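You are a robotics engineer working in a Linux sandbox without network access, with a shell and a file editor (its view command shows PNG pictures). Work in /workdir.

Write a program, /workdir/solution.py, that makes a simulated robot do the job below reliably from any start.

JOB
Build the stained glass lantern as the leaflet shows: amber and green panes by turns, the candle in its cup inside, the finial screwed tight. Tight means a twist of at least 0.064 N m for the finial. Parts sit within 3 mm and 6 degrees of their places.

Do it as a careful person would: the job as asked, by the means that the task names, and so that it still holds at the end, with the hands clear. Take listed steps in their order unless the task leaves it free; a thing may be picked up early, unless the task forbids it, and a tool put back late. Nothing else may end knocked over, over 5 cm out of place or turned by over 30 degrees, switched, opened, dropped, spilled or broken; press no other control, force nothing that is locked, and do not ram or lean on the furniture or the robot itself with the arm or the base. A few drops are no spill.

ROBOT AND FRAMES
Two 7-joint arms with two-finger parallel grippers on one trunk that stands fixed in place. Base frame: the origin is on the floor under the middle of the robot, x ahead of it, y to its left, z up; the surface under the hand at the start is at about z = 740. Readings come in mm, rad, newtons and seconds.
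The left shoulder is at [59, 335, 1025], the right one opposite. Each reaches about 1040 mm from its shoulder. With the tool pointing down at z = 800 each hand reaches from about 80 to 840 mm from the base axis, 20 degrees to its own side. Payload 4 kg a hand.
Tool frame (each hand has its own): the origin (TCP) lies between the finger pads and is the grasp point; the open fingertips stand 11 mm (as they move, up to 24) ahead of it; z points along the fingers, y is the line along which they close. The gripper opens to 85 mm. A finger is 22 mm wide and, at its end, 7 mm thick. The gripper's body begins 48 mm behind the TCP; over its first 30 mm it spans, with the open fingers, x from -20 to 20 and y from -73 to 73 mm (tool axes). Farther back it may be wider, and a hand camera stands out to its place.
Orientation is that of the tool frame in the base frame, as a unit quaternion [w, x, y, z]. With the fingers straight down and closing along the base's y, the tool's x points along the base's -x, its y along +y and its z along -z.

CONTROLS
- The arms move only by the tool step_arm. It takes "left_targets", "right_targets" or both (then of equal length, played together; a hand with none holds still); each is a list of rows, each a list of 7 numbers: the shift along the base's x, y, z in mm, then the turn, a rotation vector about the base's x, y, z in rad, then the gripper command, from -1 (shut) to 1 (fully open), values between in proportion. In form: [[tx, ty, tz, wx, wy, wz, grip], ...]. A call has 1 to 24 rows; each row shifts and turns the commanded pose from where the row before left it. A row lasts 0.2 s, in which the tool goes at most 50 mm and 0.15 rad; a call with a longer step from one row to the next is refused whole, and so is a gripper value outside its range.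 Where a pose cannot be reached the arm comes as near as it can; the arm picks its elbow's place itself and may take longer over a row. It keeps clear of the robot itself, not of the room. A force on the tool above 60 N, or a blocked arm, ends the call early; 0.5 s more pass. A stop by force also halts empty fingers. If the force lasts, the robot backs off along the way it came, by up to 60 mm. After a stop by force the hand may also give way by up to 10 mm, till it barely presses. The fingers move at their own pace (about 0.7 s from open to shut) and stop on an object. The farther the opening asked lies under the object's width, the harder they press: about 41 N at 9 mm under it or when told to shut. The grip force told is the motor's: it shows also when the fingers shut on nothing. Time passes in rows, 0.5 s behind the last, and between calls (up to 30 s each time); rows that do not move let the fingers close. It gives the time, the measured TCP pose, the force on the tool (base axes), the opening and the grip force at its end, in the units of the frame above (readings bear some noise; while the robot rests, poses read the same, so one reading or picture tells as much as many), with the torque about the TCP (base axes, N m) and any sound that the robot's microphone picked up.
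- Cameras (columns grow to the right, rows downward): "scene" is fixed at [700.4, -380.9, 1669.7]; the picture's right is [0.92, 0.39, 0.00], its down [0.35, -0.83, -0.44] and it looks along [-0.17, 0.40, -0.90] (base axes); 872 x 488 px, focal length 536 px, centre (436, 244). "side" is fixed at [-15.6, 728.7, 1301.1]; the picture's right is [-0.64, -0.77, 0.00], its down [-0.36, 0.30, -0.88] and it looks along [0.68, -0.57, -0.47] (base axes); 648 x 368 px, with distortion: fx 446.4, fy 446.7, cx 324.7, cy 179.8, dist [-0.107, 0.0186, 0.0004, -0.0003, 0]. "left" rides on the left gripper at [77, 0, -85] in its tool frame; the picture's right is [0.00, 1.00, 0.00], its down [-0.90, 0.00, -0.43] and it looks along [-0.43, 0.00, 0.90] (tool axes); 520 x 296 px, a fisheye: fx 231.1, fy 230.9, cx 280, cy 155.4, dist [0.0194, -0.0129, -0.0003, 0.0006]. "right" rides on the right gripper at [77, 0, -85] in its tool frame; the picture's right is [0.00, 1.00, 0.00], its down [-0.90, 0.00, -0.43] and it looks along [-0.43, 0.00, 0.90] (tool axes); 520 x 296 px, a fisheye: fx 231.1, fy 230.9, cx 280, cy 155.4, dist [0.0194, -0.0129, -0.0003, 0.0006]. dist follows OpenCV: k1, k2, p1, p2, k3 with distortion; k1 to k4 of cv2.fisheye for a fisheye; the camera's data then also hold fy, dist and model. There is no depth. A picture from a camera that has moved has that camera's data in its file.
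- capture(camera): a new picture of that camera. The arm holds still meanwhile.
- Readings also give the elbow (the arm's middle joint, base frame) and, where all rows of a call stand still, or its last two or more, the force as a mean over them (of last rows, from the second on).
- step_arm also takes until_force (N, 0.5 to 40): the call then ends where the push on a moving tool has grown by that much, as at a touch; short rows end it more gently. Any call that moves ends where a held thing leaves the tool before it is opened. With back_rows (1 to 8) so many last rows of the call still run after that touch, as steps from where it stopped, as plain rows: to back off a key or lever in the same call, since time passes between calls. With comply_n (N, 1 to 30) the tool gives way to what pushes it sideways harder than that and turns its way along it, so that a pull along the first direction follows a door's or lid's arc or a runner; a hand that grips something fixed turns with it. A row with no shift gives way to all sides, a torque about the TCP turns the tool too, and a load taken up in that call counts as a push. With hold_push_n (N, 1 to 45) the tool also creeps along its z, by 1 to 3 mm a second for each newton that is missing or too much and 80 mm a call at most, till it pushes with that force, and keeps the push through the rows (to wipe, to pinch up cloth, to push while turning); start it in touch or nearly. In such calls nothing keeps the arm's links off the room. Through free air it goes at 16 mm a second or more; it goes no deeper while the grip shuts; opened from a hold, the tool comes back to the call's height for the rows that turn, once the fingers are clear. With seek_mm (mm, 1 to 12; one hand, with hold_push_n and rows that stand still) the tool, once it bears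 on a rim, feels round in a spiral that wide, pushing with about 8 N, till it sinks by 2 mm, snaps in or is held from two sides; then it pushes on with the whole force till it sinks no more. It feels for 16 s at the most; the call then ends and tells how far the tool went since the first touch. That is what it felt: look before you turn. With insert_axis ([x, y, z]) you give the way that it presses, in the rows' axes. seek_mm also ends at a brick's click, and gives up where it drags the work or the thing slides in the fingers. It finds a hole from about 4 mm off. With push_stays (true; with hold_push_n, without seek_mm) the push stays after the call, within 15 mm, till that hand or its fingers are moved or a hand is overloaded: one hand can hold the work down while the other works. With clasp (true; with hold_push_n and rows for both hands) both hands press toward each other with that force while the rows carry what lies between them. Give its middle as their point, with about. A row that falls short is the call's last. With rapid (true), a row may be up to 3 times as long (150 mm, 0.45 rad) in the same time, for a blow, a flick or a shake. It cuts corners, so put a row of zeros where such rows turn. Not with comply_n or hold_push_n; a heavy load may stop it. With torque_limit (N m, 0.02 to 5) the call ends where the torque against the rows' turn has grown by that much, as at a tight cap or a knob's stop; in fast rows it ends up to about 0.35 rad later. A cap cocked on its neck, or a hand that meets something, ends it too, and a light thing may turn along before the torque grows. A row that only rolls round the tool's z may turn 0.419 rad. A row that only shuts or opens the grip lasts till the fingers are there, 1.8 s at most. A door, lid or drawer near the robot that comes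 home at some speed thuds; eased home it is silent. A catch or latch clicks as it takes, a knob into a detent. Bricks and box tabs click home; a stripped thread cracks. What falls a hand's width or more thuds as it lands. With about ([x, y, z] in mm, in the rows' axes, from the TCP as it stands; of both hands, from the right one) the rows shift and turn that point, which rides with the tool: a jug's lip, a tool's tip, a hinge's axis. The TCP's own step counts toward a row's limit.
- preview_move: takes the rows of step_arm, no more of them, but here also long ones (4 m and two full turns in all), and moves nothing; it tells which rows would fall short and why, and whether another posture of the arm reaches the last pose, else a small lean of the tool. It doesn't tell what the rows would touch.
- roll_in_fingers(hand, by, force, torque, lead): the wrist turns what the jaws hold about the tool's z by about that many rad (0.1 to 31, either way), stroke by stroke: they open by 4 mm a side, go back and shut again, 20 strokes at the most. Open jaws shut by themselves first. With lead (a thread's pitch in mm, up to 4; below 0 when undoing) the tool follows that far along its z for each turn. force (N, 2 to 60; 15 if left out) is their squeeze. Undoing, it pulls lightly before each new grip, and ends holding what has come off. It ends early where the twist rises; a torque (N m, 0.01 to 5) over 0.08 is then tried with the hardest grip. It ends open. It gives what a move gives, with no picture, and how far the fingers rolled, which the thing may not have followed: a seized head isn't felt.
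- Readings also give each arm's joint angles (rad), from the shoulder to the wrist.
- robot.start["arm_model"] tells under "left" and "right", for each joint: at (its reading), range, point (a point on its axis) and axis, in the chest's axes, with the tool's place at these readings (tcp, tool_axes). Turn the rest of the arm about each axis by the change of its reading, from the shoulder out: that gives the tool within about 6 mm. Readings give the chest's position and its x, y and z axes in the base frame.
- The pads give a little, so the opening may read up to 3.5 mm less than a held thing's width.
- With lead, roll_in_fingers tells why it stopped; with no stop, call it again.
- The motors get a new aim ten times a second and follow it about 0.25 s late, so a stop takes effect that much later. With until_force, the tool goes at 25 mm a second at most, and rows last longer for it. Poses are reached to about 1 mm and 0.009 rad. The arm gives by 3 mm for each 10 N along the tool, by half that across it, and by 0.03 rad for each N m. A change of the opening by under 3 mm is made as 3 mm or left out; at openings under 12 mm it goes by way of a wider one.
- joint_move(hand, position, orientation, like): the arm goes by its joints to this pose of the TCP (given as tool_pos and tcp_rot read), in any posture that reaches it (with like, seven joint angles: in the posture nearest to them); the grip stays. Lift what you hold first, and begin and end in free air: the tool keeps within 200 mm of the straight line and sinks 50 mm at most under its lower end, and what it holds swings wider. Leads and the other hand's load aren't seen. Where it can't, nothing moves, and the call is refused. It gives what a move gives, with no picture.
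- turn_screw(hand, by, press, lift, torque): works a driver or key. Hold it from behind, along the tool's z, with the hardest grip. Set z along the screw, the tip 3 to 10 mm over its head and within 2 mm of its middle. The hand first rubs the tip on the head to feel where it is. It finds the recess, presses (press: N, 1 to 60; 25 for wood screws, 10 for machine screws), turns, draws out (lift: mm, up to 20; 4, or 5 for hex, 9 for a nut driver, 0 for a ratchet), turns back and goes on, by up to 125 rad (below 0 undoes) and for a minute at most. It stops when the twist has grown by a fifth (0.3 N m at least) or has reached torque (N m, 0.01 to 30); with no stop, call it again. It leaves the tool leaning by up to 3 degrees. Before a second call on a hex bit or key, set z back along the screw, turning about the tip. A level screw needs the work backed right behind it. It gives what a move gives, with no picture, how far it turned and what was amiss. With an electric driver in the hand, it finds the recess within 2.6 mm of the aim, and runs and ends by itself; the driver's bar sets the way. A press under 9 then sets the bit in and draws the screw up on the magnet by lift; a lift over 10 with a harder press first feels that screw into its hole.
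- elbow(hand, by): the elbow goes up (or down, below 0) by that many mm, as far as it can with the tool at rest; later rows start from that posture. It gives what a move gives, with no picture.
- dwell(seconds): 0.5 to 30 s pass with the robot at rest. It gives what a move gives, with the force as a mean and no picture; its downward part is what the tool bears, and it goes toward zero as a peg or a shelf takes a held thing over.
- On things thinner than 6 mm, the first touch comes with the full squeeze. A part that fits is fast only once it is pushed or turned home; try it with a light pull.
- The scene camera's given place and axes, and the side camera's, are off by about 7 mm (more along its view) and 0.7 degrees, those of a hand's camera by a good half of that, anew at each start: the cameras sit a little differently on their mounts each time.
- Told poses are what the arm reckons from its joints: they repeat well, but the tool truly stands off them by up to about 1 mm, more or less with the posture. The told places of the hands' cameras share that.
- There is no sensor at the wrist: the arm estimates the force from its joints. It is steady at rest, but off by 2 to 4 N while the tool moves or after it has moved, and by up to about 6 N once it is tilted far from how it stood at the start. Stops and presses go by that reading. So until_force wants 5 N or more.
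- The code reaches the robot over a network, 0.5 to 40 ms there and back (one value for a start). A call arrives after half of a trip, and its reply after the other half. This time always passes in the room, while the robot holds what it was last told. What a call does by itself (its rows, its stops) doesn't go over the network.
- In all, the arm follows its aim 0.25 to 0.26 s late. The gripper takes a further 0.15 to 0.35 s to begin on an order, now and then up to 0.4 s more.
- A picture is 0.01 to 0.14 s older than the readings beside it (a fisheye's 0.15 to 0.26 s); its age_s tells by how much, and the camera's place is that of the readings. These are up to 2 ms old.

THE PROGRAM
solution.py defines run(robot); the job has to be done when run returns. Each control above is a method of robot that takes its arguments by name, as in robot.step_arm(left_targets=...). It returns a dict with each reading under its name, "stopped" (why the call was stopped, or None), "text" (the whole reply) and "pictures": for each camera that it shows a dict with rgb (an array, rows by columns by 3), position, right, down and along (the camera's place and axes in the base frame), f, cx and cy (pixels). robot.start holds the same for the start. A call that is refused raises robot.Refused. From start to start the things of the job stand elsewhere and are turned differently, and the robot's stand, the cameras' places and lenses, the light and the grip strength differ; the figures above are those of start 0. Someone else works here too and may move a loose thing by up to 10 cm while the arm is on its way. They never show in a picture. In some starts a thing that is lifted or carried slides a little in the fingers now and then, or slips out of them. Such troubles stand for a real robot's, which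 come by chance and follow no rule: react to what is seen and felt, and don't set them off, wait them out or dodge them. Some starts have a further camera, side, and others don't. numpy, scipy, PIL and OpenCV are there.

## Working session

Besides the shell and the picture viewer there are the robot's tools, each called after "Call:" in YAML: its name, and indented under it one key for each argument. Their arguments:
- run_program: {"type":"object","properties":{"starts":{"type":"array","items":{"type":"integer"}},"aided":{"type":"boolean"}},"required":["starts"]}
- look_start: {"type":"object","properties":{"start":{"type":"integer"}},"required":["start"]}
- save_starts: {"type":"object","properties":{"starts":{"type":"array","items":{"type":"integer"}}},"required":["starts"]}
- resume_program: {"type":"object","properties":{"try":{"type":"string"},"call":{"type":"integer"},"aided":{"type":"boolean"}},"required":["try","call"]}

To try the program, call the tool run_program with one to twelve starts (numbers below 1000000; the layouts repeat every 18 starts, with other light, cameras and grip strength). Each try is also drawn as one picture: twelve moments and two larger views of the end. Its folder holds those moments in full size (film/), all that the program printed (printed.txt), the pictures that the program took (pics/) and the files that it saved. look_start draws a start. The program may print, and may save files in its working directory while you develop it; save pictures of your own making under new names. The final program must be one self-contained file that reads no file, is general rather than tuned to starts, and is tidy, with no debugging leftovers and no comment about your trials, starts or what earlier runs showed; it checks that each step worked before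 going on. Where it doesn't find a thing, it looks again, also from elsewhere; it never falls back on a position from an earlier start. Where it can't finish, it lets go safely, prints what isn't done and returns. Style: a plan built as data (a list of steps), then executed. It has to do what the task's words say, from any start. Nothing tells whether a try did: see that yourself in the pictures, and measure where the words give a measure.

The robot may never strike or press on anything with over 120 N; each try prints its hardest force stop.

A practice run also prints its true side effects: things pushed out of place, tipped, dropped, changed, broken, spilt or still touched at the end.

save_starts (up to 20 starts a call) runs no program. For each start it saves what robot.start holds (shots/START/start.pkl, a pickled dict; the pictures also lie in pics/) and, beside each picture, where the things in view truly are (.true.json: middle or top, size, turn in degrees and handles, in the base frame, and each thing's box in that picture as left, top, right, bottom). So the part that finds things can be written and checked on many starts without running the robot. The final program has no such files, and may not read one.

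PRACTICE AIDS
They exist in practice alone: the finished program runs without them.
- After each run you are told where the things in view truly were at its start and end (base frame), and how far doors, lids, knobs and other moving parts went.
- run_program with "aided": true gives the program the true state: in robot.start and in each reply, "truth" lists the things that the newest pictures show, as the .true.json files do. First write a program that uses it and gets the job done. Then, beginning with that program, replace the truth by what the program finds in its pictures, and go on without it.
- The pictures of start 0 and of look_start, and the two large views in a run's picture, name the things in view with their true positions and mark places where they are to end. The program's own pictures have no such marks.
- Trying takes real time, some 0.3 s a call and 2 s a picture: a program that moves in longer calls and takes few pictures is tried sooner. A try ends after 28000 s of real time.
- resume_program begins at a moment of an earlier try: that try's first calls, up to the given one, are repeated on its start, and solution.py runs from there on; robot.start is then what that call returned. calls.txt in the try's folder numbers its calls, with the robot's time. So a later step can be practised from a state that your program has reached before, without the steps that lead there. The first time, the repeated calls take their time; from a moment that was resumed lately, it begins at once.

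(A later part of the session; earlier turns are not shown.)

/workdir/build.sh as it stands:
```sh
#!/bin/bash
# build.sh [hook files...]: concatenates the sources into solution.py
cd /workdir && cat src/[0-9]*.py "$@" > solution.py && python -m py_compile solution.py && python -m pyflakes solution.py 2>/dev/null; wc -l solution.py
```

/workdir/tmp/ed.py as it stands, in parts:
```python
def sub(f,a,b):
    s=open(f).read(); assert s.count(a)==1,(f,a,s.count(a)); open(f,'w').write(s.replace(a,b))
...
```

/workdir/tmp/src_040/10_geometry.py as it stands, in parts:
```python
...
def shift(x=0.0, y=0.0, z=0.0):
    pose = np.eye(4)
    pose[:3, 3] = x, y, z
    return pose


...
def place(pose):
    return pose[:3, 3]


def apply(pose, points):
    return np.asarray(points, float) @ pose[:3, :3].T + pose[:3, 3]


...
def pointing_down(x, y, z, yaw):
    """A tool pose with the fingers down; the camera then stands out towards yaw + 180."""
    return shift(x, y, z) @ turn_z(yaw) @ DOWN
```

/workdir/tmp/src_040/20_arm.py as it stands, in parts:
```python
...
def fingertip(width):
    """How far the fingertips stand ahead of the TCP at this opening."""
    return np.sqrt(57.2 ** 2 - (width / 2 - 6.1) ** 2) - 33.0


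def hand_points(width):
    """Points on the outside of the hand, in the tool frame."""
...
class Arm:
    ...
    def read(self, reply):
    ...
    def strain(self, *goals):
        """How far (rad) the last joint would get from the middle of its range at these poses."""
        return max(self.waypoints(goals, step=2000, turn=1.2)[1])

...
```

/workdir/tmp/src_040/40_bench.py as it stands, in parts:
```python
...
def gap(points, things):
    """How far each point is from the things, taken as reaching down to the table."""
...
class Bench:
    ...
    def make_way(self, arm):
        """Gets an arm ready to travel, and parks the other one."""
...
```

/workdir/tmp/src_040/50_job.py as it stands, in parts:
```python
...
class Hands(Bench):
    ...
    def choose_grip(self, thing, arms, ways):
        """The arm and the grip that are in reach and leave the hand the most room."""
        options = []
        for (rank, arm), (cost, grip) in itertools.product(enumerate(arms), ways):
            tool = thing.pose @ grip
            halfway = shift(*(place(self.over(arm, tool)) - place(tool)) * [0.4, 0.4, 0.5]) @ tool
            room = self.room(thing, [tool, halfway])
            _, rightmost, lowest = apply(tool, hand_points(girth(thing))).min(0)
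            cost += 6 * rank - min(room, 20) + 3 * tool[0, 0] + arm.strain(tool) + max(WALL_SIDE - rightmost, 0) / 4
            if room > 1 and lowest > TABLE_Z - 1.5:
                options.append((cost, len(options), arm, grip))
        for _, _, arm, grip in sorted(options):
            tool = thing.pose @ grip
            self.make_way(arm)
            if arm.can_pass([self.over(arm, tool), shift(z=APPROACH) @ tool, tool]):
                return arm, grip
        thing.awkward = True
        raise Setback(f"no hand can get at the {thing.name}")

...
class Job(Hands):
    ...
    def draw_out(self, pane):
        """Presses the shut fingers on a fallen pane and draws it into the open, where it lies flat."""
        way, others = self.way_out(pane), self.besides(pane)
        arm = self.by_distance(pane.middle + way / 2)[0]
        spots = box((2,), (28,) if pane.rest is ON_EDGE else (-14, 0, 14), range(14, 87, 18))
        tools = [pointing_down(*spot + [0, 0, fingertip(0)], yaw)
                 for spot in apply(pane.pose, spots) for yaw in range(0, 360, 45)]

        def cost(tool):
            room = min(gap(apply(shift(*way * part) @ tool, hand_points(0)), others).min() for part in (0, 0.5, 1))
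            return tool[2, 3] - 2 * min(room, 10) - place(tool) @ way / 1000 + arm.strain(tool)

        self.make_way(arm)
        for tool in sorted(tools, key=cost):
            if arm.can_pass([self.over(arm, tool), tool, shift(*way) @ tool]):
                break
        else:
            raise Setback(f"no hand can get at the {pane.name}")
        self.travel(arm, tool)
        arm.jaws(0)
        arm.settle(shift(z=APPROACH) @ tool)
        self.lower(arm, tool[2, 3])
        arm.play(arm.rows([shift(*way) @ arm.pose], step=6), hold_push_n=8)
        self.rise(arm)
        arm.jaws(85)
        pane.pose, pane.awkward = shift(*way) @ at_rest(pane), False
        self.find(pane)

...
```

```bash
cd /workdir; sed -n 420,620p src/50_job.py
```

```text
                break
        else:
            raise Setback(f"no hand can get at the {pane.name}")
        self.travel(arm, tool)
        arm.jaws(0)
        arm.settle(shift(z=APPROACH) @ tool)
        self.lower(arm, tool[2, 3])
        arm.play(arm.rows([shift(*way) @ arm.pose], step=6), hold_push_n=8)
        self.rise(arm)
        arm.jaws(85)
        pane.pose, pane.awkward = shift(*way) @ at_rest(pane), False
        self.find(pane)

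    def low_ways(self, arm, goal):
        """Ways on which the hand carries its flat pane low over the table to the place of a pose, clear of all else."""
        pane, others = arm.held, self.besides(arm)
        load = np.vstack([hand_points(girth(pane)), apply(pane.seat, box((0,), span(28), range(0, 101, 25)))])
        start = shift(z=max(TABLE_Z + LOW_CARRY - pane.middle[2], 0)) @ arm.pose
        level = turn_z(bearing(-goal[:3, 2])) @ LYING[pane.kind]
        end = shift(*apply(goal, [0, 0, 50])[:2], TABLE_Z + LOW_CARRY) @ level @ inv(pane.seat)
        across = turn_z(bearing(place(end) - place(start)))[:3, 1]
        for detour, turned in itertools.product((0, 80, -80, 160, -160), (start, end)):
            via = shift(*(place(start) + place(end)) / 2 + detour * across - place(turned)) @ turned
            if 270 < via[0, 3] < max(start[0, 3], 660):
                poses = arm.waypoints([start, via, end], step=25, turn=0.3)[0][1:]
                if gap(np.vstack([apply(pose, load) for pose in poses]), others).min() > 2:
                    yield [start, via, end]

    def meeting(self, giver, taker):
        """The poses that take the giver's flat pane to a free place and tip it up, and the taker's grip there."""
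        pane = giver.held
        pane.seat = min(same_pane(pane.seat), key=lambda seat: seat[0, 2] + seat[2, 0])     # the foot under the camera
        top = pointing_down(0, 0, GRIP[pane.kind][1], 180)
        spots = MEETING + box((-70, -35, 0, 35, 70), range(-160, 161, 40), (0,))
        spots = sorted(spots, key=lambda spot: 2 * norm(spot - MEETING) + norm(spot - pane.middle))
        for spot, yaw in itertools.product(spots, (90, 70, 110)):
            pose = shift(*spot) @ turn_z(yaw * giver.sign) @ turn_y(-42) @ shift(z=-50)
            lowest = apply(pose, np.vstack([pane.corners, apply(inv(pane.seat), hand_points(85))]))[:, 2].min()
            pose = shift(z=TABLE_Z + 6 - lowest) @ pose
            give, take = pose @ inv(pane.seat), pose @ top
            if self.room(pane, [give, give @ shift(z=-40), take]) > 10:
                for way in itertools.islice(self.low_ways(giver, pose), 2):
                    if giver.can_pass([*way, give]) and taker.can_pass([self.over(taker, take), take]):
                        return [*way, give], top
        self.let_go(giver)
        pane.awkward = True
        raise Setback(f"there is no free place to pass the {pane.name} on")

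    def pass_on(self, pane):
        """Gets a fallen pane upright: one hand takes it flat and tips it up, and the other takes it by its top.
        The hold on a flat pane is slight, so it is kept near the table."""
        if pane.carrier is None and (pane.awkward or pane.rest is ON_EDGE):
            self.draw_out(pane)
        if pane.rest is UPRIGHT:
            return
        giver = self.holder() or self.grasp(pane, self.by_distance(pane.middle), grips(pane, (0, -15, 15)))
        taker, self.origin = self.other(giver), None
        self.park(taker)
        way, top = self.meeting(giver, taker)
        giver.move(*way, step=25)
        taker.move(self.over(taker, pane.pose @ top))
        taker.jaws(opening(pane))
        self.pinch(taker, pane, pane.pose @ top)
        giver.held, taker.held, pane.carrier, pane.seat = None, pane, taker, inv(top)
        giver.jaws(opening(pane))
        giver.move(giver.pose @ shift(z=-40), step=12)
        self.park(giver)
        self.lift(taker)

    def pick(self, thing, reach, leans=(0,)):
        """Gets a thing upright into a hand that has the frame within reach, too. Returns that arm."""
        frame = self.the("frame")
        if thing.kind in PANES:
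            self.pass_on(thing)
        else:
            self.stand_up(thing)
        if self.holder():
            return self.holder()
        nearest, other = self.by_distance(thing.middle)
        arms = [arm for arm in (nearest, other) if arm.distance(frame.middle) < reach + 10
                and (arm is nearest or arm.distance(thing.middle) < 690)]
        if not arms:
            self.fetch_frame([nearest], reach)
        return self.take(thing, arms or [nearest], leans)

    def fit_round(self, kind, height):
        """Lowers the cup or the candle into the frame, with the fingers between the posts."""
        thing, frame = self.the(kind), self.the("frame")
        if thing.carrier is not frame:
            arm = self.pick(thing, reach=675)
            own = bearing((DOWN @ thing.seat)[:3, 0])
            self.insert(arm, frame, [(0, shift(z=height) @ turn_z(yaw + own)) for yaw in range(0, 360, 60)])
        self.confirm(thing)

    def fit_pane(self, colour, face):
        """Slides a pane down the grooves of a face, as far as the fingers get before the posts."""
        frame, seat = self.the("frame"), pane_seat(face)
        panes = [pane for pane in self.all(colour)
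                 if pane.carrier is not frame or norm(place(pane.seat) - place(seat)) < 10]
        pane = min(panes, key=lambda pane: (        # one that has fallen comes last, when its rack is empty
            pane.carrier is not frame, pane.carrier not in self.arms, pane.awkward, pane.rest is not UPRIGHT,
            pane.carrier is not None, min(arm.distance(pane.middle) for arm in self.arms)))
        if pane.carrier is not frame:
            arm = self.pick(pane, reach=615, leans=(0, -12, 12))
            seats = [seat, seat @ turn_z(180)]
            costs = [10 * ((seat @ inv(pane.seat))[:2, 0] @ seat[:2, 3] > 0) for seat in seats]     # camera outside
            lowest = 11 * abs(pane.seat[0, 2]) + fingertip(arm.width)
            self.insert(arm, frame, list(zip(costs, seats)), deepest=TABLE_Z + POST_HEIGHT + lowest + 1.5)
        self.confirm(pane)

    def fit_roof(self):
        roof, frame = self.the("roof"), self.the("frame")
        if roof.carrier is not frame:
            arm = self.pick(roof, reach=650, leans=(0, -12, 12))
            self.insert(arm, frame, [(0, shift(z=107) @ turn_z(yaw)) for yaw in range(0, 360, 60)])
        self.confirm(roof)

    def twist_tight(self, arm):
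        """Turns the finial between the open fingers; returns whether it no longer gives to the twist."""
        for _ in range(8):
            reply = arm.call("roll_in_fingers", by=20, force=15, torque=TIGHT, lead=PITCH)
            self.screwed += reply["fingers rolled"]
            if reply["fingers rolled"] < 0.2:
                return "torque" in (reply["stopped"] or "")
        return False

    def screw_finial(self):
        """Sets the finial on the stud and turns it till it is down and tight. If it jams sooner, undoes it."""
        finial, roof = self.the("finial"), self.the("roof")
        if finial.carrier is not roof:
            arm, self.screwed = self.pick(finial, reach=650), 0.0
            self.insert(arm, roof, [(0, shift(z=SCREWED_HOME + THREAD) @ turn_z(yaw)) for yaw in range(0, 360, 30)])
        self.confirm(finial)
        arm, grip = self.choose_grip(finial, self.by_distance(finial.middle), grips(finial))
        self.travel(arm, finial.pose @ grip)
        arm.jaws(opening(finial))
        self.locate(roof, self.look(arm))
        arm.settle(shift(z=30) @ finial.pose @ grip)
        if arm.feel([0, 0, -30], force=8):
            raise Setback("the fingers met something at the finial")
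        tight = self.twist_tight(arm)
        if tight and self.screwed < 0.6 * 2 * np.pi * THREAD / PITCH:
            arm.call("roll_in_fingers", by=-self.screwed - 3, force=40, lead=-PITCH)
            tight, self.screwed = False, 0.0
        arm.jaws(opening(finial))
        arm.move(shift(z=50) @ arm.pose, step=12)
        if not tight:
            raise Setback("the finial is not down and tight")
        finial.seat = at_height(finial.seat, SCREWED_HOME)
        self.confirm(finial)


# ----------------------------------------------------------------------------------------- plan

PLAN = [
    ("find the parts", Job.survey, ()),
    ("set the cup into the frame", Job.fit_round, ("cup", 34.0)),
    ("set the candle into the cup", Job.fit_round, ("candle", 37.0)),
    ("bring the frame within reach of both hands", Job.fetch_frame, ()),
    *((f"slide {colour} pane {number} into the frame", Job.fit_pane, (colour, face))
      for colour, faces in (("amber", (0, 2, 4)), ("green", (1, 3, 5))) for number, face in enumerate(faces, 1)),
    ("put the roof on", Job.fit_roof, ()),
    ("screw the finial tight", Job.screw_finial, ()),
    ("take the hands away", Job.clear_hands, ()),
]
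TRIES = 12


def attempt(job, action, *arguments):
    """Runs an action; returns whether it went through."""
    try:
        action(job, *arguments)
        return True
    except (Setback, job.robot.Refused) as setback:
        print("Setback:", setback)
        return False


def carry_out(job, action, arguments):
    """Tries a step again after each setback; after every third, from a fresh grip."""
    for job.setbacks in range(TRIES):
        if attempt(job, action, *arguments):
            return True
        attempt(job, Job.recover)
        if job.setbacks % 3 == 2 and not attempt(job, Job.put_down):
            attempt(job, Job.recover)
    return False


def run(robot):
    job = Job(robot)
    for number, (_, action, arguments) in enumerate(PLAN):
        if not carry_out(job, action, arguments):
            attempt(job, Job.put_down)
            attempt(job, Job.clear_hands)
            print("Not done:", "; ".join(title for title, _, _ in PLAN[number:]))
            return
    print("The lantern is built.")
```

```bash
cd /workdir; cat src/40_bench.py
```

```text
# ---------------------------------------------------------------------------------------- bench

CLEARANCE = 25.0        # between the highest thing and whatever travels over it
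SURVEY = [      # from where the whole table is seen: hand, x, y, height and yaw
    ("right", 560, -100, 300, -60), ("right", 560, -330, 300, -150),
    ("right", 420, -330, 220, -250), ("right", 520, -200, 200, -90),
    ("left", 560, 120, 300, 20), ("left", 580, 450, 300, 140),
    ("left", 420, 400, 220, 260), ("left", 520, 250, 200, 90),
]
ASLANT = [(90, -190), (180, 190), (180, -190), (135, -190), (-135, 190)]    # yaw, and how far to the side of a place
# The least quality of a thing: one that was searched for, one that is where it was expected, one in its seat.
FOUND = {"candle": 0.68, "amber": 0.68, "green": 0.68}      # else 0.55
STILL_THERE = {"candle": 0.6, "cup": 0.42, "amber": 0.44}   # else 0.48
SEATED = {"candle": 0.62, "amber": 0.42, "green": 0.55, "finial": 0.3}      # else 0.48


def gap(points, things):
    """How far each point is from the things, taken as reaching down to the table."""
    least = np.full(len(points), np.inf)
    for solid in (apply(thing.pose, solid.points) for thing in things for solid in thing.solids):
        corners = cv2.convexHull(solid[:, :2].astype(np.float32))[:, 0]
        sides = np.roll(corners, -1, axis=0) - corners
        offsets = points[:, None, :2] - corners
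        along = np.clip((offsets * sides).sum(2) / (sides ** 2).sum(1), 0, 1)
        level = norm(offsets - along[..., None] * sides, axis=2).min(1)
        inside = (sides[:, 0] * offsets[..., 1] > sides[:, 1] * offsets[..., 0]).all(1)
        least = np.minimum(least, np.maximum(np.where(inside, -level, level), points[:, 2] - solid[:, 2].max()))
    return least


def at_rest(thing):
    """The thing's pose, set level on the table."""
    return shift(*thing.middle[:2], TABLE_Z) @ turn_z(bearing((thing.pose @ inv(thing.rest))[:3, 0])) @ thing.rest


def glass_colour(pane, views):
    spots = apply(pane.pose, box((0,), span(17), (70, 80, 90)))[None]
    votes = sum(sample(view.odds, view.project(spots))[0].sum(0) for view in views)
    return max(PANES, key=lambda colour: votes[MATERIALS.index(colour)])


def search(thing, views, area, things):
    """Looks for the thing in the area, at its height if it rides on another. Returns whether it is there."""
    height = thing.pose[2, 3] - TABLE_Z if thing.carrier else 0
    starts = candidates(thing, [shift(z=height) @ pose for pose in rests_all_round(thing.kind)], views, things, area)
    least = FOUND.get(thing.kind, 0.55)
    if thing.kind in PANES:
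        return len(views) > 3 and search_pane(thing, starts, views, area, things, least)
    if not refine(thing, starts, on_table, views, things, least):
        return thing.kind == "roof" and len(views) > 3 and refine(thing, starts, anyhow, views, things, 0.7)
    panes = [pane for pane in things if pane.carrier is thing and pane.kind in PANES]
    if panes:
        scores = []
        for _ in range(360 // SYMMETRY[thing.kind]):
            thing.pose = thing.pose @ turn_z(SYMMETRY[thing.kind])
            scores.append((sum(quality(pane, views, things) for pane in panes), len(scores), thing.pose))
        thing.pose = max(scores)[2]
    return True


def search_pane(pane, starts, views, area, things, least):
    """Looks for a pane that rests on the table or leans on something. Its axes are taken to point upwards."""
    level = refine(pane, starts, on_table, views, things, least)
    starts = [pane.pose, *(tumbled(pane, views, things, area, seed) for seed in range(3))]
    tilted = refine(pane, starts, anyhow, views, things, max(level + 0.04, least - 0.04))
    pane.pose = max(same_pane(pane.pose), key=lambda pose: pose[2, :3].sum())
    if norm(apply(at_rest(pane) - pane.pose, pane.corners), axis=1).max() < 8:
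        pane.pose = at_rest(pane)
    return level or tilted


class Bench:
    """Knows where the things are, looks for them, and takes the hands over them."""

    def __init__(self, robot):
        self.robot = robot
        self.left, self.right = self.arms = Arm(robot, "left"), Arm(robot, "right")
        self.things = []
        self.setbacks = 0       # in the present step

    def all(self, *kinds):
        return [thing for thing in self.things if thing.kind in kinds]

    def the(self, kind):
        return self.all(kind)[0]

    def besides(self, carrier):
        """All things but this one and those that ride on it; carrier may be an arm too."""
        return [thing for thing in self.things if thing is not carrier and not thing.rides_on(carrier)]

    def other(self, arm):
        return self.left if arm is self.right else self.right

    def by_distance(self, point):
        return sorted(self.arms, key=lambda arm: arm.distance(point))

    def over(self, arm, pose):
        """The pose, raised till the hand and its load clear everything."""
        top = max([TABLE_Z + 115] + [apply(thing.pose, thing.corners)[:, 2].max() for thing in self.besides(arm)])
        load = [apply(arm.held.seat, arm.held.corners)] if arm.held else []
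        hang = -(np.vstack([hand_points(12), *load]) @ pose[2, :3]).min()
        return arm.within_reach(at_height(pose, max(top + hang + CLEARANCE, pose[2, 3])))

    def rise(self, arm):
        goal = self.over(arm, arm.pose)
        if goal[2, 3] > arm.pose[2, 3] + 3:
            arm.move(goal)

    def park(self, arm):
        if norm((place(arm.pose) - place(PARKED[arm.side]))[:2]) > 40:
            self.rise(arm)
            arm.tuck_elbow()
            arm.move(self.over(arm, PARKED[arm.side]))
            arm.tuck_elbow()

    def make_way(self, arm):
        """Gets an arm ready to travel, and parks the other one."""
        self.park(self.other(arm))
        arm.tuck_elbow()
        if arm.is_twisted() and not arm.held:
            self.rise(arm)
            arm.move(pointing_down(480, 200 * arm.sign, TABLE_Z + 320, 180))
            arm.untwist()

    def travel(self, arm, pose):
        self.make_way(arm)
        self.rise(arm)
        arm.move(self.over(arm, pose))

    def look(self, arm):
        arm.rest()
        return View(arm, self.robot.capture(camera=arm.side)["pictures"][arm.side])

    def look_from(self, side, x, y, height, yaw):
        arm = getattr(self, side)
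        self.travel(arm, pointing_down(x, y, TABLE_Z + height, yaw))
        return self.look(arm)

    def look_at(self, point, height, yaw, back=0, aside=0):
        """A picture of a place by the nearer hand. Its yaw counts from the direction in which the arm reaches."""
        arm = self.by_distance(point)[0]
        yaw += bearing(point - arm.shoulder) + 15 * (self.setbacks % 3 - 1)
        spot = point - apply(turn_z(yaw), [back, aside, 0])
        x, y, _ = arm.shoulder + (spot - arm.shoulder) * np.clip(1, *np.divide((380, 620), arm.distance(spot)))
        return self.look_from(arm.side, x, max(y, WALL_SIDE + 100), height, yaw)

    def views_of(self, point, height):
        """Four pictures of a place: the first by a hand that is near by, if there is one, the others from around."""
        arm = min(self.arms, key=lambda arm: norm(place(arm.pose) - point))
        near_by = norm((place(arm.pose) - point)[:2]) < 220
        if near_by:
            self.rise(arm)
            yield self.look(arm)
        for yaw in (75, 180, -75, 130)[:4 - near_by]:
            yield self.look_at(point, height, yaw, back=height / 3)

    def survey(self):
        """Finds all things, and how the cameras sit on their mounts."""
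        self.things = []
        aside = 25 * (-1) ** self.setbacks * (self.setbacks > 0)
        views = [self.look_from(side, x - 15 * self.setbacks, y, height, yaw + aside)
                 for side, x, y, height, yaw in SURVEY]
        hands = {view.hand: (UPRIGHT, (0,) * 6) for view in views}
        adjust(hands, views, [], (10, 6, 3, 1.5), (4, 4, 8, 0.3, 0.3, 0.3))
        for kinds in (("frame", "roof", "rack", "rack"), ("cup", "finial", "candle")):
            for kind in kinds:
                thing = Thing(kind, UPRIGHT)
                panes = [Thing("amber", slot, thing) for slot in SLOTS if kind == "rack"]
                if not search(thing, views, WORKSPACE, self.things + panes):
                    raise Setback(f"no {kind} is seen")
                self.things += [thing, *(Thing(glass_colour(pane, views), pane.seat, thing) for pane in panes)]
            loose = {thing: on_table(thing) for thing in self.things if thing.carrier is None}
            adjust(loose, views, self.things, (4, 2, 1.5), (2, 2, 3, 0.4, 0.4, 0.4))
        if len(self.all("green")) != 3:
            raise Setback("three panes of each colour are not seen")

    def refit(self, thing, views):
        """Corrects the pose of a resting thing. Returns whether it is about where it was expected."""
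        starts, play = [thing.pose], in_slot if thing.kind in PANES and thing.carrier else on_table
        if thing.carrier in self.all("rack"):
            slot = thing.carrier.pose @ min(SLOTS, key=lambda slot: norm(place(slot) - place(thing.seat)))
            starts += [slot @ pose for pose in IN_SLOT]
        return refine(thing, starts, play, views, self.things, STILL_THERE.get(thing.kind, 0.48) + thing.doubt)

    def stands_proud(self, thing, views):
        """How far a fitted thing is seen above its seat; None if it is not seen there."""
        seat = thing.seat
        self.refit(thing.carrier, views)
        starts = [shift(z=height) @ thing.pose for height in (0, 8, 16)]
        seen = refine(thing, starts, in_seat, views, self.things, SEATED.get(thing.kind, 0.48))
        offset, thing.seat = place(thing.seat) - place(seat), seat
        return offset[2] if seen and norm(offset[:2]) < 4.5 and offset[2] > -7.5 else None

    def is_there(self, thing, views):
        if thing.carrier in self.all("frame", "roof"):
            return self.stands_proud(thing, views) is not None
        return self.refit(thing, views)

    def find(self, thing, homes=()):
        """Searches for a thing near its last place and then everywhere; what it rides on has moved with it.
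        homes are the likely seats of a thing that has got away, each with its carrier."""
        centre, carrier, seat = thing.middle, thing.carrier, thing.seat
        near = np.clip(centre[:2, None] + [-160, 160], WORKSPACE[:, :1], WORKSPACE[:, 1:])
        others, views = self.besides(carrier) if carrier else self.things, []
        aslant = (self.look_at(centre, 170, yaw, aside=aside) for yaw, aside in ASLANT)
        for view in itertools.chain(self.views_of(centre, 260), aslant, (self.look_from(*stop) for stop in SURVEY)):
            views.append(view)
            for thing.carrier, thing.seat in homes:
                if self.is_there(thing, views[:4]):
                    return
            thing.carrier, thing.seat = carrier, seat
            if search(thing, views, near if len(views) <= 4 + len(ASLANT) else WORKSPACE, others):
                if carrier:
                    carrier.pose, thing.seat = thing.pose @ inv(seat), seat
                return
        thing.carrier, thing.seat = homes[-1] if homes else (carrier, seat)
        raise Setback(f"the {thing.name} is not found")

    def track_down(self, thing, homes):
        """Finds a thing that has got away, in one of its homes or on the table."""
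        thing.carrier, thing.seat = None, shift(*thing.middle[:2], TABLE_Z)
        self.find(thing, homes)

    def locate(self, thing, view):
        """Corrects the pose of a resting thing. If it is not seen there, finds it and raises a Setback."""
        racked = thing.carrier in self.all("rack")
        if racked:
            self.locate(thing.carrier, view)
        if self.refit(thing, [view]):
            return
        expected = thing.middle
        if racked:
            self.track_down(thing, [(thing.carrier, thing.seat)])
        else:
            self.find(thing)
        if norm(thing.middle - expected) < 8:
            thing.doubt = max(thing.doubt - 0.1, -0.2)
        raise Setback(f"the {thing.name} was not seen where it was expected")
```

```bash
cd /workdir; cat src/30_vision.py; cat tmp/ed.py; cat dev/hook.py
```

```text
# --------------------------------------------------------------------------------------- vision

WORKSPACE = np.array([[250.0, 860.0], [-550.0, 650.0]])     # where things are looked for: x and y
CELL = 4.0                                                  # of the grid that is searched
BLUR = 0.4                                                  # pixels by which a whole outline may look too wide
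CONTRAST = np.array([[0.5, 0.5, 0.5], [1.5, -1.5, 0.0], [1.0, 1.0, -2.0]])      # tints count more than shadows
WHITISH = [MATERIALS.index("pale"), MATERIALS.index("wax")]
# The odds of an overexposed pixel: in general, and of a white one where the table is that bright too.
GLINT = [{"brass": 0.5, "pale": 0.5, "wood": 0.5}.get(name, 0) for name in MATERIALS]
GLARE = [{"table": 0.65, "pale": 0.35}.get(name, 0) for name in MATERIALS]


def colour_odds(features):
    """For each pixel, how likely each material is, by heavy-tailed bell curves."""
    odds = []
    for mean, spread, (a, b, c) in PALETTE.values():
        whiten = inv(np.linalg.cholesky([[1, a, b], [a, 1, c], [b, c, 1]])) / spread
        distance = cv2.transform(cv2.transform(features, np.c_[whiten, -whiten @ mean]) ** 2, np.ones((1, 3)))
        odds.append(cv2.pow(4 + distance, -3.5) * np.float32(np.linalg.det(whiten)))
    return np.dstack(odds) / sum(odds)[..., None]


def sample(image, pixels):
    pixels = pixels.astype(np.float32)
    return cv2.remap(image, pixels[..., 0], pixels[..., 1], cv2.INTER_LINEAR)


class View:
    """A picture of a hand's fisheye camera."""

    def __init__(self, arm, picture):
        self.arm = arm
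        self.told = shift(*picture["position"])
        axes = np.transpose([picture["right"], picture["down"], picture["along"]])
        self.told[:3, :3] = Rotation.from_matrix(axes).as_matrix()
        self.focal = np.array([picture["f"], picture["fy"]])
        self.centre = np.array([picture["cx"], picture["cy"]])
        self.bend = np.array([*picture["dist"][::-1], 1.0])
        self.hand = Thing("hand", arm.pose, solids=hand_solids(arm.width))
        self.size = picture["rgb"].shape[1::-1]
        self.grid = np.stack(np.meshgrid(*(np.arange(1.5, length, 4) for length in self.size)), -1)
        self.read_colours(picture["rgb"].astype(np.float32))

    @property
    def pose(self):
        return self.told @ self.arm.mount

    def project(self, points):
        local = apply(inv(self.pose), points)
        off_axis = norm(local[..., :2], axis=-1, keepdims=True) + 1e-9
        angle = np.arctan2(off_axis, local[..., 2:])
        bent = angle * np.polyval(self.bend, np.minimum(angle, 1.3) ** 2)
        return self.centre + self.focal * local[..., :2] / off_axis * bent

    def rays(self, pixels):
        flat = (pixels - self.centre) / self.focal
        angle = bent = norm(flat, axis=-1, keepdims=True) + 1e-9
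        for _ in range(4):
            angle = bent / np.polyval(self.bend, angle ** 2)
        return np.concatenate([flat / bent * np.sin(angle), np.cos(angle)], -1) @ self.pose[:3, :3].T

    def inside(self, pixels, margin=3):
        return (((pixels > margin) & (pixels < np.subtract(self.size, 1 + margin))).all(-1)
                & (norm((pixels - self.centre) / self.focal, axis=-1) < 1.08))

    def scene(self, things):
        """The hand and the things; what the hand holds is put where it was for this picture."""
        return [self.hand, *(Thing(thing.kind, thing.seat, self.hand) if thing.carrier is self.arm else thing
                             for thing in things)]

    def free_of(self, things):
        """Which points of the picture's coarse grid show neither the hand nor one of the things."""
        distances = cast(place(self.pose), self.rays(self.grid).reshape(-1, 3), self.scene(things))[2]
        return self.inside(self.grid, 0) & ~ndimage.binary_dilation(np.isfinite(distances).reshape(self.grid.shape[:2]))

    def table_colour(self, rgb):
        """The table's tint, its mean brightness, and its brightness around each pixel."""
        rays, origin = self.rays(self.grid), place(self.pose)
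        ground = origin[:2] + rays[..., :2] * (origin[2] - TABLE_Z) / np.maximum(-rays[..., 2:], 1e-3)
        table = self.free_of([]) & ((ground > WORKSPACE[:, 0] + 40) & (ground < WORKSPACE[:, 1] - 80)).all(-1)
        small = cv2.resize(rgb, table.shape[::-1], interpolation=cv2.INTER_AREA) + 1
        bright, tint = small.mean(2), small / small.mean(2, keepdims=True)
        white = table & (small.max(2) > 250) & (small.min(2) > 215)
        table &= small.max(2) <= 250
        if table.sum() < 50:
            raise Setback(f"the {self.arm.side} camera does not see the table")
        table &= bright > 0.55 * np.percentile(bright[table], 80)
        self.arm.whites.append(np.median(tint[table], axis=0))
        off_white = np.abs(tint - np.median(self.arm.whites, axis=0)).max(2)
        table &= off_white < max(0.025, np.percentile(off_white[table], 10))
        level, weight = np.median(bright[table | white]), (table | white).astype(np.float32)
        total, weight = ndimage.gaussian_filter([weight * bright, weight], (0, 6, 6))
        return np.median(tint[table], axis=0), level, cv2.resize((total + 0.02 * level) / (weight + 0.02), self.size)

    def read_colours(self, rgb):
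        """Balances the picture on the table's grey, and finds the odds of the materials at each pixel."""
        tint, level, light = self.table_colour(rgb)
        self.contrast = cv2.transform(rgb / tint / level, CONTRAST)
        red, green, blue = cv2.split(cv2.GaussianBlur(rgb, (0, 0), 0.7) / tint / light[..., None] + 0.05)
        self.odds = colour_odds(np.log(np.dstack([(red + green + blue) / 3.15, red / green, blue / green])))
        light *= tint.max()
        overexposed = rgb.max(2) > np.clip(1.2 * light, 230, 250)
        self.glare = overexposed & (rgb.min(2) > 215) & (light > 215)
        self.odds[overexposed], self.odds[self.glare] = GLINT, GLARE


class Outline:
    """Points on those edges of a thing that a view should show, given the other things."""

    def __init__(self, thing, view, things):
        self.thing, self.view = thing, view
        pose = thing.pose
        eye = apply(inv(pose), place(view.pose))
        points, tangents, owners = [], [], []
        for solid in thing.solids:
            ahead = (solid.middle - eye) / norm(solid.middle - eye)
            across = np.cross(ahead, np.eye(3)[np.abs(ahead).argmin()])
            rays = solid.points - eye
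            flat = rays @ np.transpose([across, np.cross(ahead, across)]) / np.maximum(rays @ ahead, 1)[:, None]
            corners = solid.points[cv2.convexHull(flat.astype(np.float32), returnPoints=False)[:, 0]]
            corners = np.vstack([corners, corners[:1]])
            lengths = norm(np.diff(view.project(apply(pose, corners)), axis=0), axis=1) + 1e-6
            marks = np.r_[0, lengths.cumsum()]
            steps = np.arange(0, marks[-1], max(2.0, np.sqrt(marks[-1]) / 6))
            side = np.searchsorted(marks, steps, "right") - 1
            tangents.append(np.diff(corners, axis=0)[side] / lengths[side, None])
            points.append(corners[side] + tangents[-1] * (steps - marks[side])[:, None])
            owners += [solid] * len(steps)
        self.points, self.tangents = np.vstack(points), np.vstack(tangents)
        pixels, normals = self.pixels()
        rays = view.rays(np.vstack([pixels - 0.5 * normals, pixels + 2.0 * normals]))
        scene = dict.fromkeys([thing, *view.scene(other for other in things if other is not thing)])
        solids, materials, distances = (a.reshape(2, -1) for a in cast(place(view.pose), rays, scene))
        keep = (view.inside(pixels) & (solids[0] == np.array(owners)) & (materials[0] != materials[1])
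                & (distances[1] > distances[0] - 8) & ~np.isin(solids[1], view.hand.solids))
        glare = sample(view.glare.astype(np.float32), np.stack([pixels - 2 * normals, pixels + 2 * normals])) > 0.5
        keep &= ~(glare.all(0) & np.isin(materials[0], WHITISH))
        if thing is view.hand:
            keep &= np.isin(solids[0], thing.solids[:2])
        self.points, self.tangents, self.materials = self.points[keep], self.tangents[keep], materials[:, keep]

    def pixels(self):
        """Where the points lie in the picture, and the edge's outward normals there."""
        pixels, further = self.view.project(apply(self.thing.pose, [self.points, self.points + 0.1 * self.tangents]))
        along = (further - pixels) / (norm(further - pixels, axis=1, keepdims=True) + 1e-9)
        return pixels, along[:, ::-1] * [1, -1]

    def measure(self, reach):
        """Looks across the edge, about reach pixels far. Returns for each point how far out the edge
        is seen, how clear it is (0 to 1), how well it confirms the pose, and how the point's pixel
        moves out as the point shifts."""
        pixels, normals = self.pixels()
        steps = np.arange(-np.ceil(1.6 * reach) - 3, np.ceil(1.6 * reach) + 3.1, 0.5)
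        lines = pixels[:, None] + steps[:, None] * normals[:, None]
        colour, odds = sample(self.view.contrast, lines), sample(self.view.odds, lines)
        own = odds[..., self.thing.materials].sum(2)
        alien = odds[..., [TABLE, OTHER]].sum(2) + 1 - own
        stands_out = ((own[:, (steps < -0.7) & (steps > -3.2)].max(1) > 0.3)
                      & ((alien[:, steps > 2].mean(1) > 0.5) | (self.materials[1] != TABLE)))
        narrow, wide = colour[:, 6:-2] - colour[:, 2:-6], colour[:, 8:] - colour[:, :-8]
        slope = np.maximum((narrow * wide).sum(2) / (norm(wide, axis=2) + 1e-3), 0)
        rows = np.arange(len(pixels))
        inner = odds[rows, :, self.materials[0]] - odds[rows, :, self.materials[1]]
        shaded = (self.materials[1] == TABLE) & (self.materials[0] != OTHER)
        inner[shaded] = 0.5 * (inner - odds[..., TABLE] - 2 * odds[..., OTHER])[shaded]
        fitting = np.clip(0.25 + inner[:, :-8] - inner[:, 8:], 0.03, 1)
        steps = steps[4:-4]
        peaks = (slope[:, 1:-1] >= slope[:, :-2]) & (slope[:, 1:-1] > slope[:, 2:])
        score = (np.sqrt(slope) * fitting * np.exp(-0.5 * (steps / reach) ** 2))[:, 1:-1] * peaks
        best = score.argmax(1) + 1
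        before, top, after = (slope[rows, best + k] for k in (-1, 0, 1))
        offset = steps[best] + 0.25 * np.clip((after - before) / (2 * top - before - after + 1e-6), -2, 2)
        clearness = np.clip(top / 0.12 - 0.15, 0, 1) * (score.max(1) > 0) * np.minimum(4 * fitting[rows, best], 1)
        moved = self.view.project(apply(self.thing.pose, self.points) + 0.1 * np.eye(3)[:, None])
        confirms = ((clearness > 0.12) & stands_out) / (1 + (offset / 1.8) ** 4)
        return offset, clearness, confirms, ((moved - pixels) * normals).sum(2).T / 0.1


def outlines(thing, views, things):
    corners = apply(thing.pose, thing.corners)
    found = (Outline(thing, view, things) for view in views if view.inside(view.project(corners)).any())
    return [outline for outline in found if len(outline.points) > 3]


def twin_at(points, thing, things):
    """Whether another thing of the same kind is known to be at each of the points."""
    twins = [other for other in things if other.kind == thing.kind and other is not thing]
    return np.any([norm(points - twin.middle, axis=-1) < 30 for twin in twins], axis=0)


def quality(thing, views, things):
    """The share of the thing's outline that the views confirm. It is low where little of it is in view,
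    and nil where another of its kind already accounts for what is seen."""
    confirms = [outline.measure(1.5)[2] for outline in outlines(thing, views, things)]
    if len(confirms) < min(len(views), 2) or twin_at(thing.middle, thing, things):
        return 0.0
    return sum(part.sum() for part in confirms) / max(sum(map(len, confirms)), 40)


def pull(points, gradient, pivot):
    """How the points' pixels move out as a body shifts along and turns about the pivot's axes."""
    return np.hstack([gradient @ pivot[:3, :3], np.cross(points - place(pivot), gradient) @ pivot[:3, :3]])


def adjust(free, views, things, reaches=(5, 3, 1.5), mount_play=None):
    """Moves things till their outlines lie on the edges in the views, and with mount_play the cameras
    on their mounts too. free gives for each thing a pivot and its play: how far it is likely to
    shift along and to turn about the pivot's axes."""
    bodies = list(free) + (list(dict.fromkeys(view.arm for view in views)) if mount_play else [])
    plays = [free[body][1] if body in free else mount_play for body in bodies]
    spread = np.concatenate([[*play[:3], *np.radians(play[3:])] for play in plays]) + 1e-5
    slot = {body: slice(6 * k, 6 * k + 6) for k, body in enumerate(bodies)}
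    total = np.zeros(len(spread))
    for reach in reaches:
        edges = [outline for thing in free for outline in
                 outlines(thing, [view for view in views if thing.kind != "hand" or thing is view.hand], things)]
        for _ in range(3):
            matrix, vector = np.diag(spread ** -2.0), -total / spread ** 2
            for outline in edges:
                thing, view = outline.thing, outline.view
                offset, clearness, _, gradient = outline.measure(reach)
                points = apply(thing.pose, outline.points)
                rows = np.zeros((len(points), len(spread)))
                rows[:, slot[thing]] = pull(points, gradient, free[thing][0])
                if mount_play:
                    rows[:, slot[view.arm]] = -pull(points, gradient, view.pose)
                weight = clearness / (1 + (2 * offset / reach) ** 2) * min(1.0, 150 / len(points))
                weighted = rows.T * weight
                weighted -= np.outer(weighted.sum(1), weight) / (weight.sum() + BLUR ** -2)
                matrix += weighted @ rows
                vector += weighted @ offset
            step = np.linalg.solve(matrix, vector)
            total += step
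            for body in bodies:
                if body in free:
                    pivot = free[body][0]
                    body.pose = pivot @ twist(step[slot[body]]) @ inv(pivot) @ body.pose
                else:
                    body.mount = body.mount @ twist(step[slot[body]])


def on_table(thing):
    """The pivot and the play of a thing that stands or lies on something level."""
    return shift(*thing.middle), (10, 10, 0, 0, 0, 12)


def in_slot(thing):
    """The pivot and the play of a pane that stands in a rack."""
    askew = abs(thing.pose[2, 1]) > 0.15
    return thing.pose, (0.7, 3, 0.5, 3, 1.5, 1) if askew else (0.7, 2, 0, 0.3, 1.5, 1)


def in_seat(thing):
    """The pivot and the play of a part that has been fitted, but may not be fully down."""
    return thing.pose, (1, 1, 5, 0.5, 0.5, 1)


def anyhow(thing):
    """The pivot and the play of a thing that may be tilted or off the table."""
    return shift(*thing.middle), (6, 6, 6, 8, 8, 8)


def in_hand(thing):
    """The pivot and the play of a held thing, which slides downwards if at all."""
    tool = thing.carrier.pose
    pivot = shift(*apply(tool, [0, 0, 12])) @ turn_z(bearing(tool[:3, 1]) - 90)
    return pivot, (0.6, 0.5, 6, 0.5, 1.2 if thing.kind in PANES else 0.6, 2 if thing.kind == "roof" else 0.5)


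def refine(thing, starts, play, views, things, least):
    """Adjusts the thing from each of the poses in starts and keeps the one that the views confirm best.
    Returns its quality if that reaches least; else 0, and the thing is left as it was."""
    best, seat = 0.0, thing.seat
    for pose in starts:
        thing.pose = pose
        adjust({thing: play(thing)}, views, things, reaches=(5, 3, 2, 1.5))
        score = quality(thing, views, things)
        if score > max(least, best + 0.02):
            best, seat = score, thing.seat
    thing.seat = seat
    return best


def candidates(thing, poses, views, things, area):
    """The most likely places in the area for the thing in one of the poses, going by its colours."""
    riders = [other for other in things if other.rides_on(thing)]
    known = [other for other in things if other is not thing and other not in riders]
    materials = list({material for part in (thing, *riders) for material in part.materials} - {OTHER})
    xs, ys = (np.arange(low - 100, high + 100, CELL) for low, high in area)
    shares = [(view, view.odds[..., materials].sum(2), view.free_of(known).astype(np.float32)) for view in views]
    layers, found = {}, []
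    for rest in poses:
        z = TABLE_Z + round(apply(rest, thing.solids[0].middle)[2])
        if z not in layers:
            points = np.stack(np.meshgrid(xs, ys, [z]), -1)[:, :, 0]
            total, weight = 0, 0.05
            for view, share, free in shares:
                pixels = view.project(points)
                trust = sample(free, (pixels - 1.5) / 4)
                total, weight = total + trust * sample(share, pixels), weight + trust
            layers[z] = total / weight
        footprint = np.zeros((53, 53), np.uint8)
        hull = cv2.convexHull(np.int32(16 * (26 + apply(rest, thing.corners)[:, :2] / CELL)))
        cv2.fillConvexPoly(footprint, hull, 1, shift=4)
        distance = ndimage.distance_transform_edt(1 - footprint)
        ring = (distance > 1) & (distance < 4.5)
        score = cv2.filter2D(layers[z], -1, footprint / footprint.sum() - ring / ring.sum())[25:-25, 25:-25]
        for row, column in np.argwhere((score == ndimage.maximum_filter(score, 9)) & (score > 0.15)):
            found.append((score[row, column], shift(xs[column + 25], ys[row + 25], TABLE_Z) @ rest))
    chosen = []
    for _, pose in sorted(found, key=lambda entry: -entry[0]):
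        alike = [other for other in chosen if other[2, :3] @ pose[2, :3] > 0.5]
        changes = [inv(other) @ pose for other in alike]
        if len(alike) < 5 and all(norm(place(c)) > 25 or norm(rotation_vector(c)) > 0.7 for c in changes):
            chosen.append(pose)
    return chosen


def tumbled(thing, views, things, area, seed):
    """A pose in the area, at any tilt, in which the thing's body covers much of its colour and little else."""
    dice = np.random.default_rng(seed)
    body = thing.solids[thing.kind in PANES]
    points = dice.dirichlet([0.5 / len(body.points)] * len(body.points), 80) @ (body.points - body.middle)
    shares = []
    for view in views:
        others = view.scene(other for other in things if other is not thing)
        expected = cast(place(view.pose), view.rays(view.grid).reshape(-1, 3), others)[1]
        share = sample(cv2.blur(np.minimum(3 * view.odds[..., body.material], 1), (4, 4)), view.grid)
        share = cv2.morphologyEx(share, cv2.MORPH_CLOSE, np.ones((5, 5))) - 0.4
        taken = ndimage.binary_dilation(np.isin(expected, [*thing.materials, BRASS]).reshape(share.shape))
        shares.append(np.where(taken, np.minimum(share, 0), share))
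    grid = box(*(np.arange(low, high, 8) for low, high in area), TABLE_Z + np.arange(2, 130, 8))
    score = sum(sample(share, (view.project(grid.reshape(-1, 16, 3)) - 1.5) / 4)
                for view, share in zip(views, shares))
    places = np.repeat(grid[np.argsort(1e6 * twin_at(grid, thing, things) - score.ravel())[:200]], 20, axis=0)
    turns = Rotation.random(len(places), dice)
    for spread in (1.0, 1.0, 0.7, 0.5, 0.3, 0.2, 0.1, 0.05, 0.0):
        spun, score = np.einsum("nij,kj->nki", turns.as_matrix(), points), 0
        places[:, 2] = np.maximum(places[:, 2], TABLE_Z - spun[..., 2].min(1))
        for view, share in zip(views, shares):
            pixels = view.project(spun + places[:, None])
            centred = pixels - pixels.mean(1, keepdims=True)
            size = np.abs(np.linalg.det(centred.transpose(0, 2, 1) @ centred)) ** 0.5
            score += size * sample(share, (pixels - 1.5) / 4).mean(1)
        best = np.repeat(np.argsort(1e6 * twin_at(places, thing, things) - score)[:50], 30)
        turns = Rotation.from_rotvec(dice.normal(0, 0.3 * spread, (len(best), 3))) * turns[best]
        places = places[best] + dice.normal(0, 8 * spread, (len(best), 3))
    return twist([*places[0], *turns[0].as_rotvec()]) @ shift(*-body.middle)
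def sub(f,a,b):
    s=open(f).read(); assert s.count(a)==1,(f,a,s.count(a)); open(f,'w').write(s.replace(a,b))
G,T,A,V,B,J=['src/'+n for n in('10_geometry.py','15_things.py','20_arm.py','30_vision.py','40_bench.py','50_job.py')]


# ---- dev logging (not part of the final program)
import pickle, sys, time, traceback
LOG, TEXT, WORST = [], [], [0, 0, '']
def note(*a):
    TEXT.append(' '.join(str(x) for x in a))
def callers():
    f = sys._getframe(2); names = []
    while f:
        n = f.f_code.co_name
        if n not in ('attempt', 'carry_out', 'run', '_run', '<genexpr>', '<listcomp>', 'call', 'play', '<module>', 'main', 'wrapped'): names.append(n)
        if n == 'attempt': break
        f = f.f_back
    return '<'.join(names[:4])
class Spy:
    def __init__(s, robot): s.robot, s.start, s.Refused, s.t, s.truth, s.n = robot, robot.start, robot.Refused, 0, None, 0
    def __getattr__(s, name):
        def call(**kw):
            r = getattr(s.robot, name)(**kw); s.n += 1
            if isinstance(r, dict):
                s.t = r.get('time_s', s.t)
                if 'right_elbow' in r and r['right_elbow'][1] < WORST[0]: WORST[:] = r['right_elbow'][1], s.n, callers()
                if name == 'elbow': note('   elbow', kw['hand'], s.t, r[kw['hand'] + '_elbow'])
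                if name == 'capture': s.truth, s.pic = r.get('truth'), r['pictures'][kw['camera']]
                extra = [l for l in r['text'].split('\n') if not l.startswith(('left_', 'right_', 'left joints', 'right joints', 'time_s', 'chest', 'stops so', 'hardest', 'stopped in row', 'taken', 'every row'))]
                if extra and name not in ('elbow', 'capture'): note('   >>', name, s.t, callers(), str(extra)[:230])
            return r
        return call
NAMES = {'frame': 'lantern frame', 'cup': 'candle cup', 'candle': 'lantern candle', 'roof': 'lantern roof', 'finial': 'finial', 'rack': 'pane rack', 'amber': 'amber pane', 'green': 'green pane'}
def true_error(thing):
    c = [t for t in SPY.truth or [] if t['name'] == NAMES[thing.kind]]
    if not c: return ''
    mid = apply(thing.pose, [0, 0, c[0]['size'][2] / 2]); t = min(c, key=lambda t: norm(t['centre'] - mid))
    return 'err %s tilt %s/%.1f' % ((mid - t['centre']).round(1).tolist(), t['tilt'], np.degrees(np.arccos(np.clip(thing.pose[2, 2], -1, 1))))
_look, _refine, _attempt, _run, _quality, _lower = Bench.look, refine, attempt, run, quality, Job.lower
def look(self, arm):
    view = _look(self, arm)
    LOG.append(dict(tag=callers(), t=SPY.t, side=arm.side, tool=arm.pose, w=arm.width, pic=SPY.pic, truth=SPY.truth, mount=arm.mount,
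                    held=arm.held and self.things.index(arm.held), belief=[(t.kind, t.pose) for t in self.things]))
    note(f'[{len(LOG) - 1}] t={SPY.t:.0f} call={SPY.n} {arm.side} {LOG[-1]["tag"]} w={arm.width}', place(arm.pose).round(1).tolist())
    return view
Bench.look = look
def lower(self, arm, height):
    r = _lower(self, arm, height); note('   lower short %.1f' % r); return r
Job.lower = lower
SCORES = []
def quality(*a):
    q = _quality(*a); SCORES.append(round(float(q), 2)); return q
def refine(thing, starts, play, views, things, least):
    SCORES.clear(); before = thing.pose
    ok = _refine(thing, starts, play, views, things, least)
    note('   fit', thing.kind, play.__name__, 'OK' if ok else 'FAIL', SCORES, 'moved', (place(thing.pose) - place(before)).round(1).tolist(), true_error(thing))
    return ok
def attempt(job, action, *arguments):
    note('==', action.__name__, *arguments, 't', SPY.t)
    try: action(job, *arguments); return True
    except (Setback, job.robot.Refused) as e:
        print(f'[{len(LOG) - 1}]', action.__name__, *arguments, '|', e); note('SETBACK', e); return False
def run(robot):
    global SPY
    SPY = Spy(robot)
    try: _run(SPY)
    except Exception: print(traceback.format_exc()[-700:])
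    finally:
        note('WORST elbow', WORST); pickle.dump(LOG, open('log.pkl', 'wb')); open('notes.txt', 'w').write('\n'.join(TEXT) + '\n')
```

```bash
cd /workdir; python - <<'E'
exec(open('tmp/ed.py').read())
sub(J,'''        tools = [pointing_down(*spot + [0, 0, fingertip(0)], yaw)
                 for spot in apply(pane.pose, spots) for yaw in range(0, 360, 45)]

        def cost(tool):
            room = min(gap(apply(shift(*way * part) @ tool, hand_points(0)), others).min() for part in (0, 0.5, 1))
            return tool[2, 3] - 2 * min(room, 10) - place(tool) @ way / 1000 + arm.strain(tool)

        self.make_way(arm)
        for tool in sorted(tools, key=cost):
''','''        options = []
        for spot, yaw in itertools.product(apply(pane.pose, spots), range(0, 360, 45)):
            tool = pointing_down(*spot + [0, 0, fingertip(0)], yaw)
            room = min(gap(apply(shift(*way * part) @ tool, hand_points(0)), others).min() for part in (0, 0.5, 1))
            if room > -2:
                cost = tool[2, 3] - 2 * min(room, 10) - place(tool) @ way / 1000 + arm.strain(tool)
                options.append((cost, len(options), tool))
        self.make_way(arm)
        for _, _, tool in sorted(options):
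''')
E
./build.sh dev/hook.py; awk 'length>120{print FILENAME": "FNR}' src/*.py
```

```text
1724 solution.py
```

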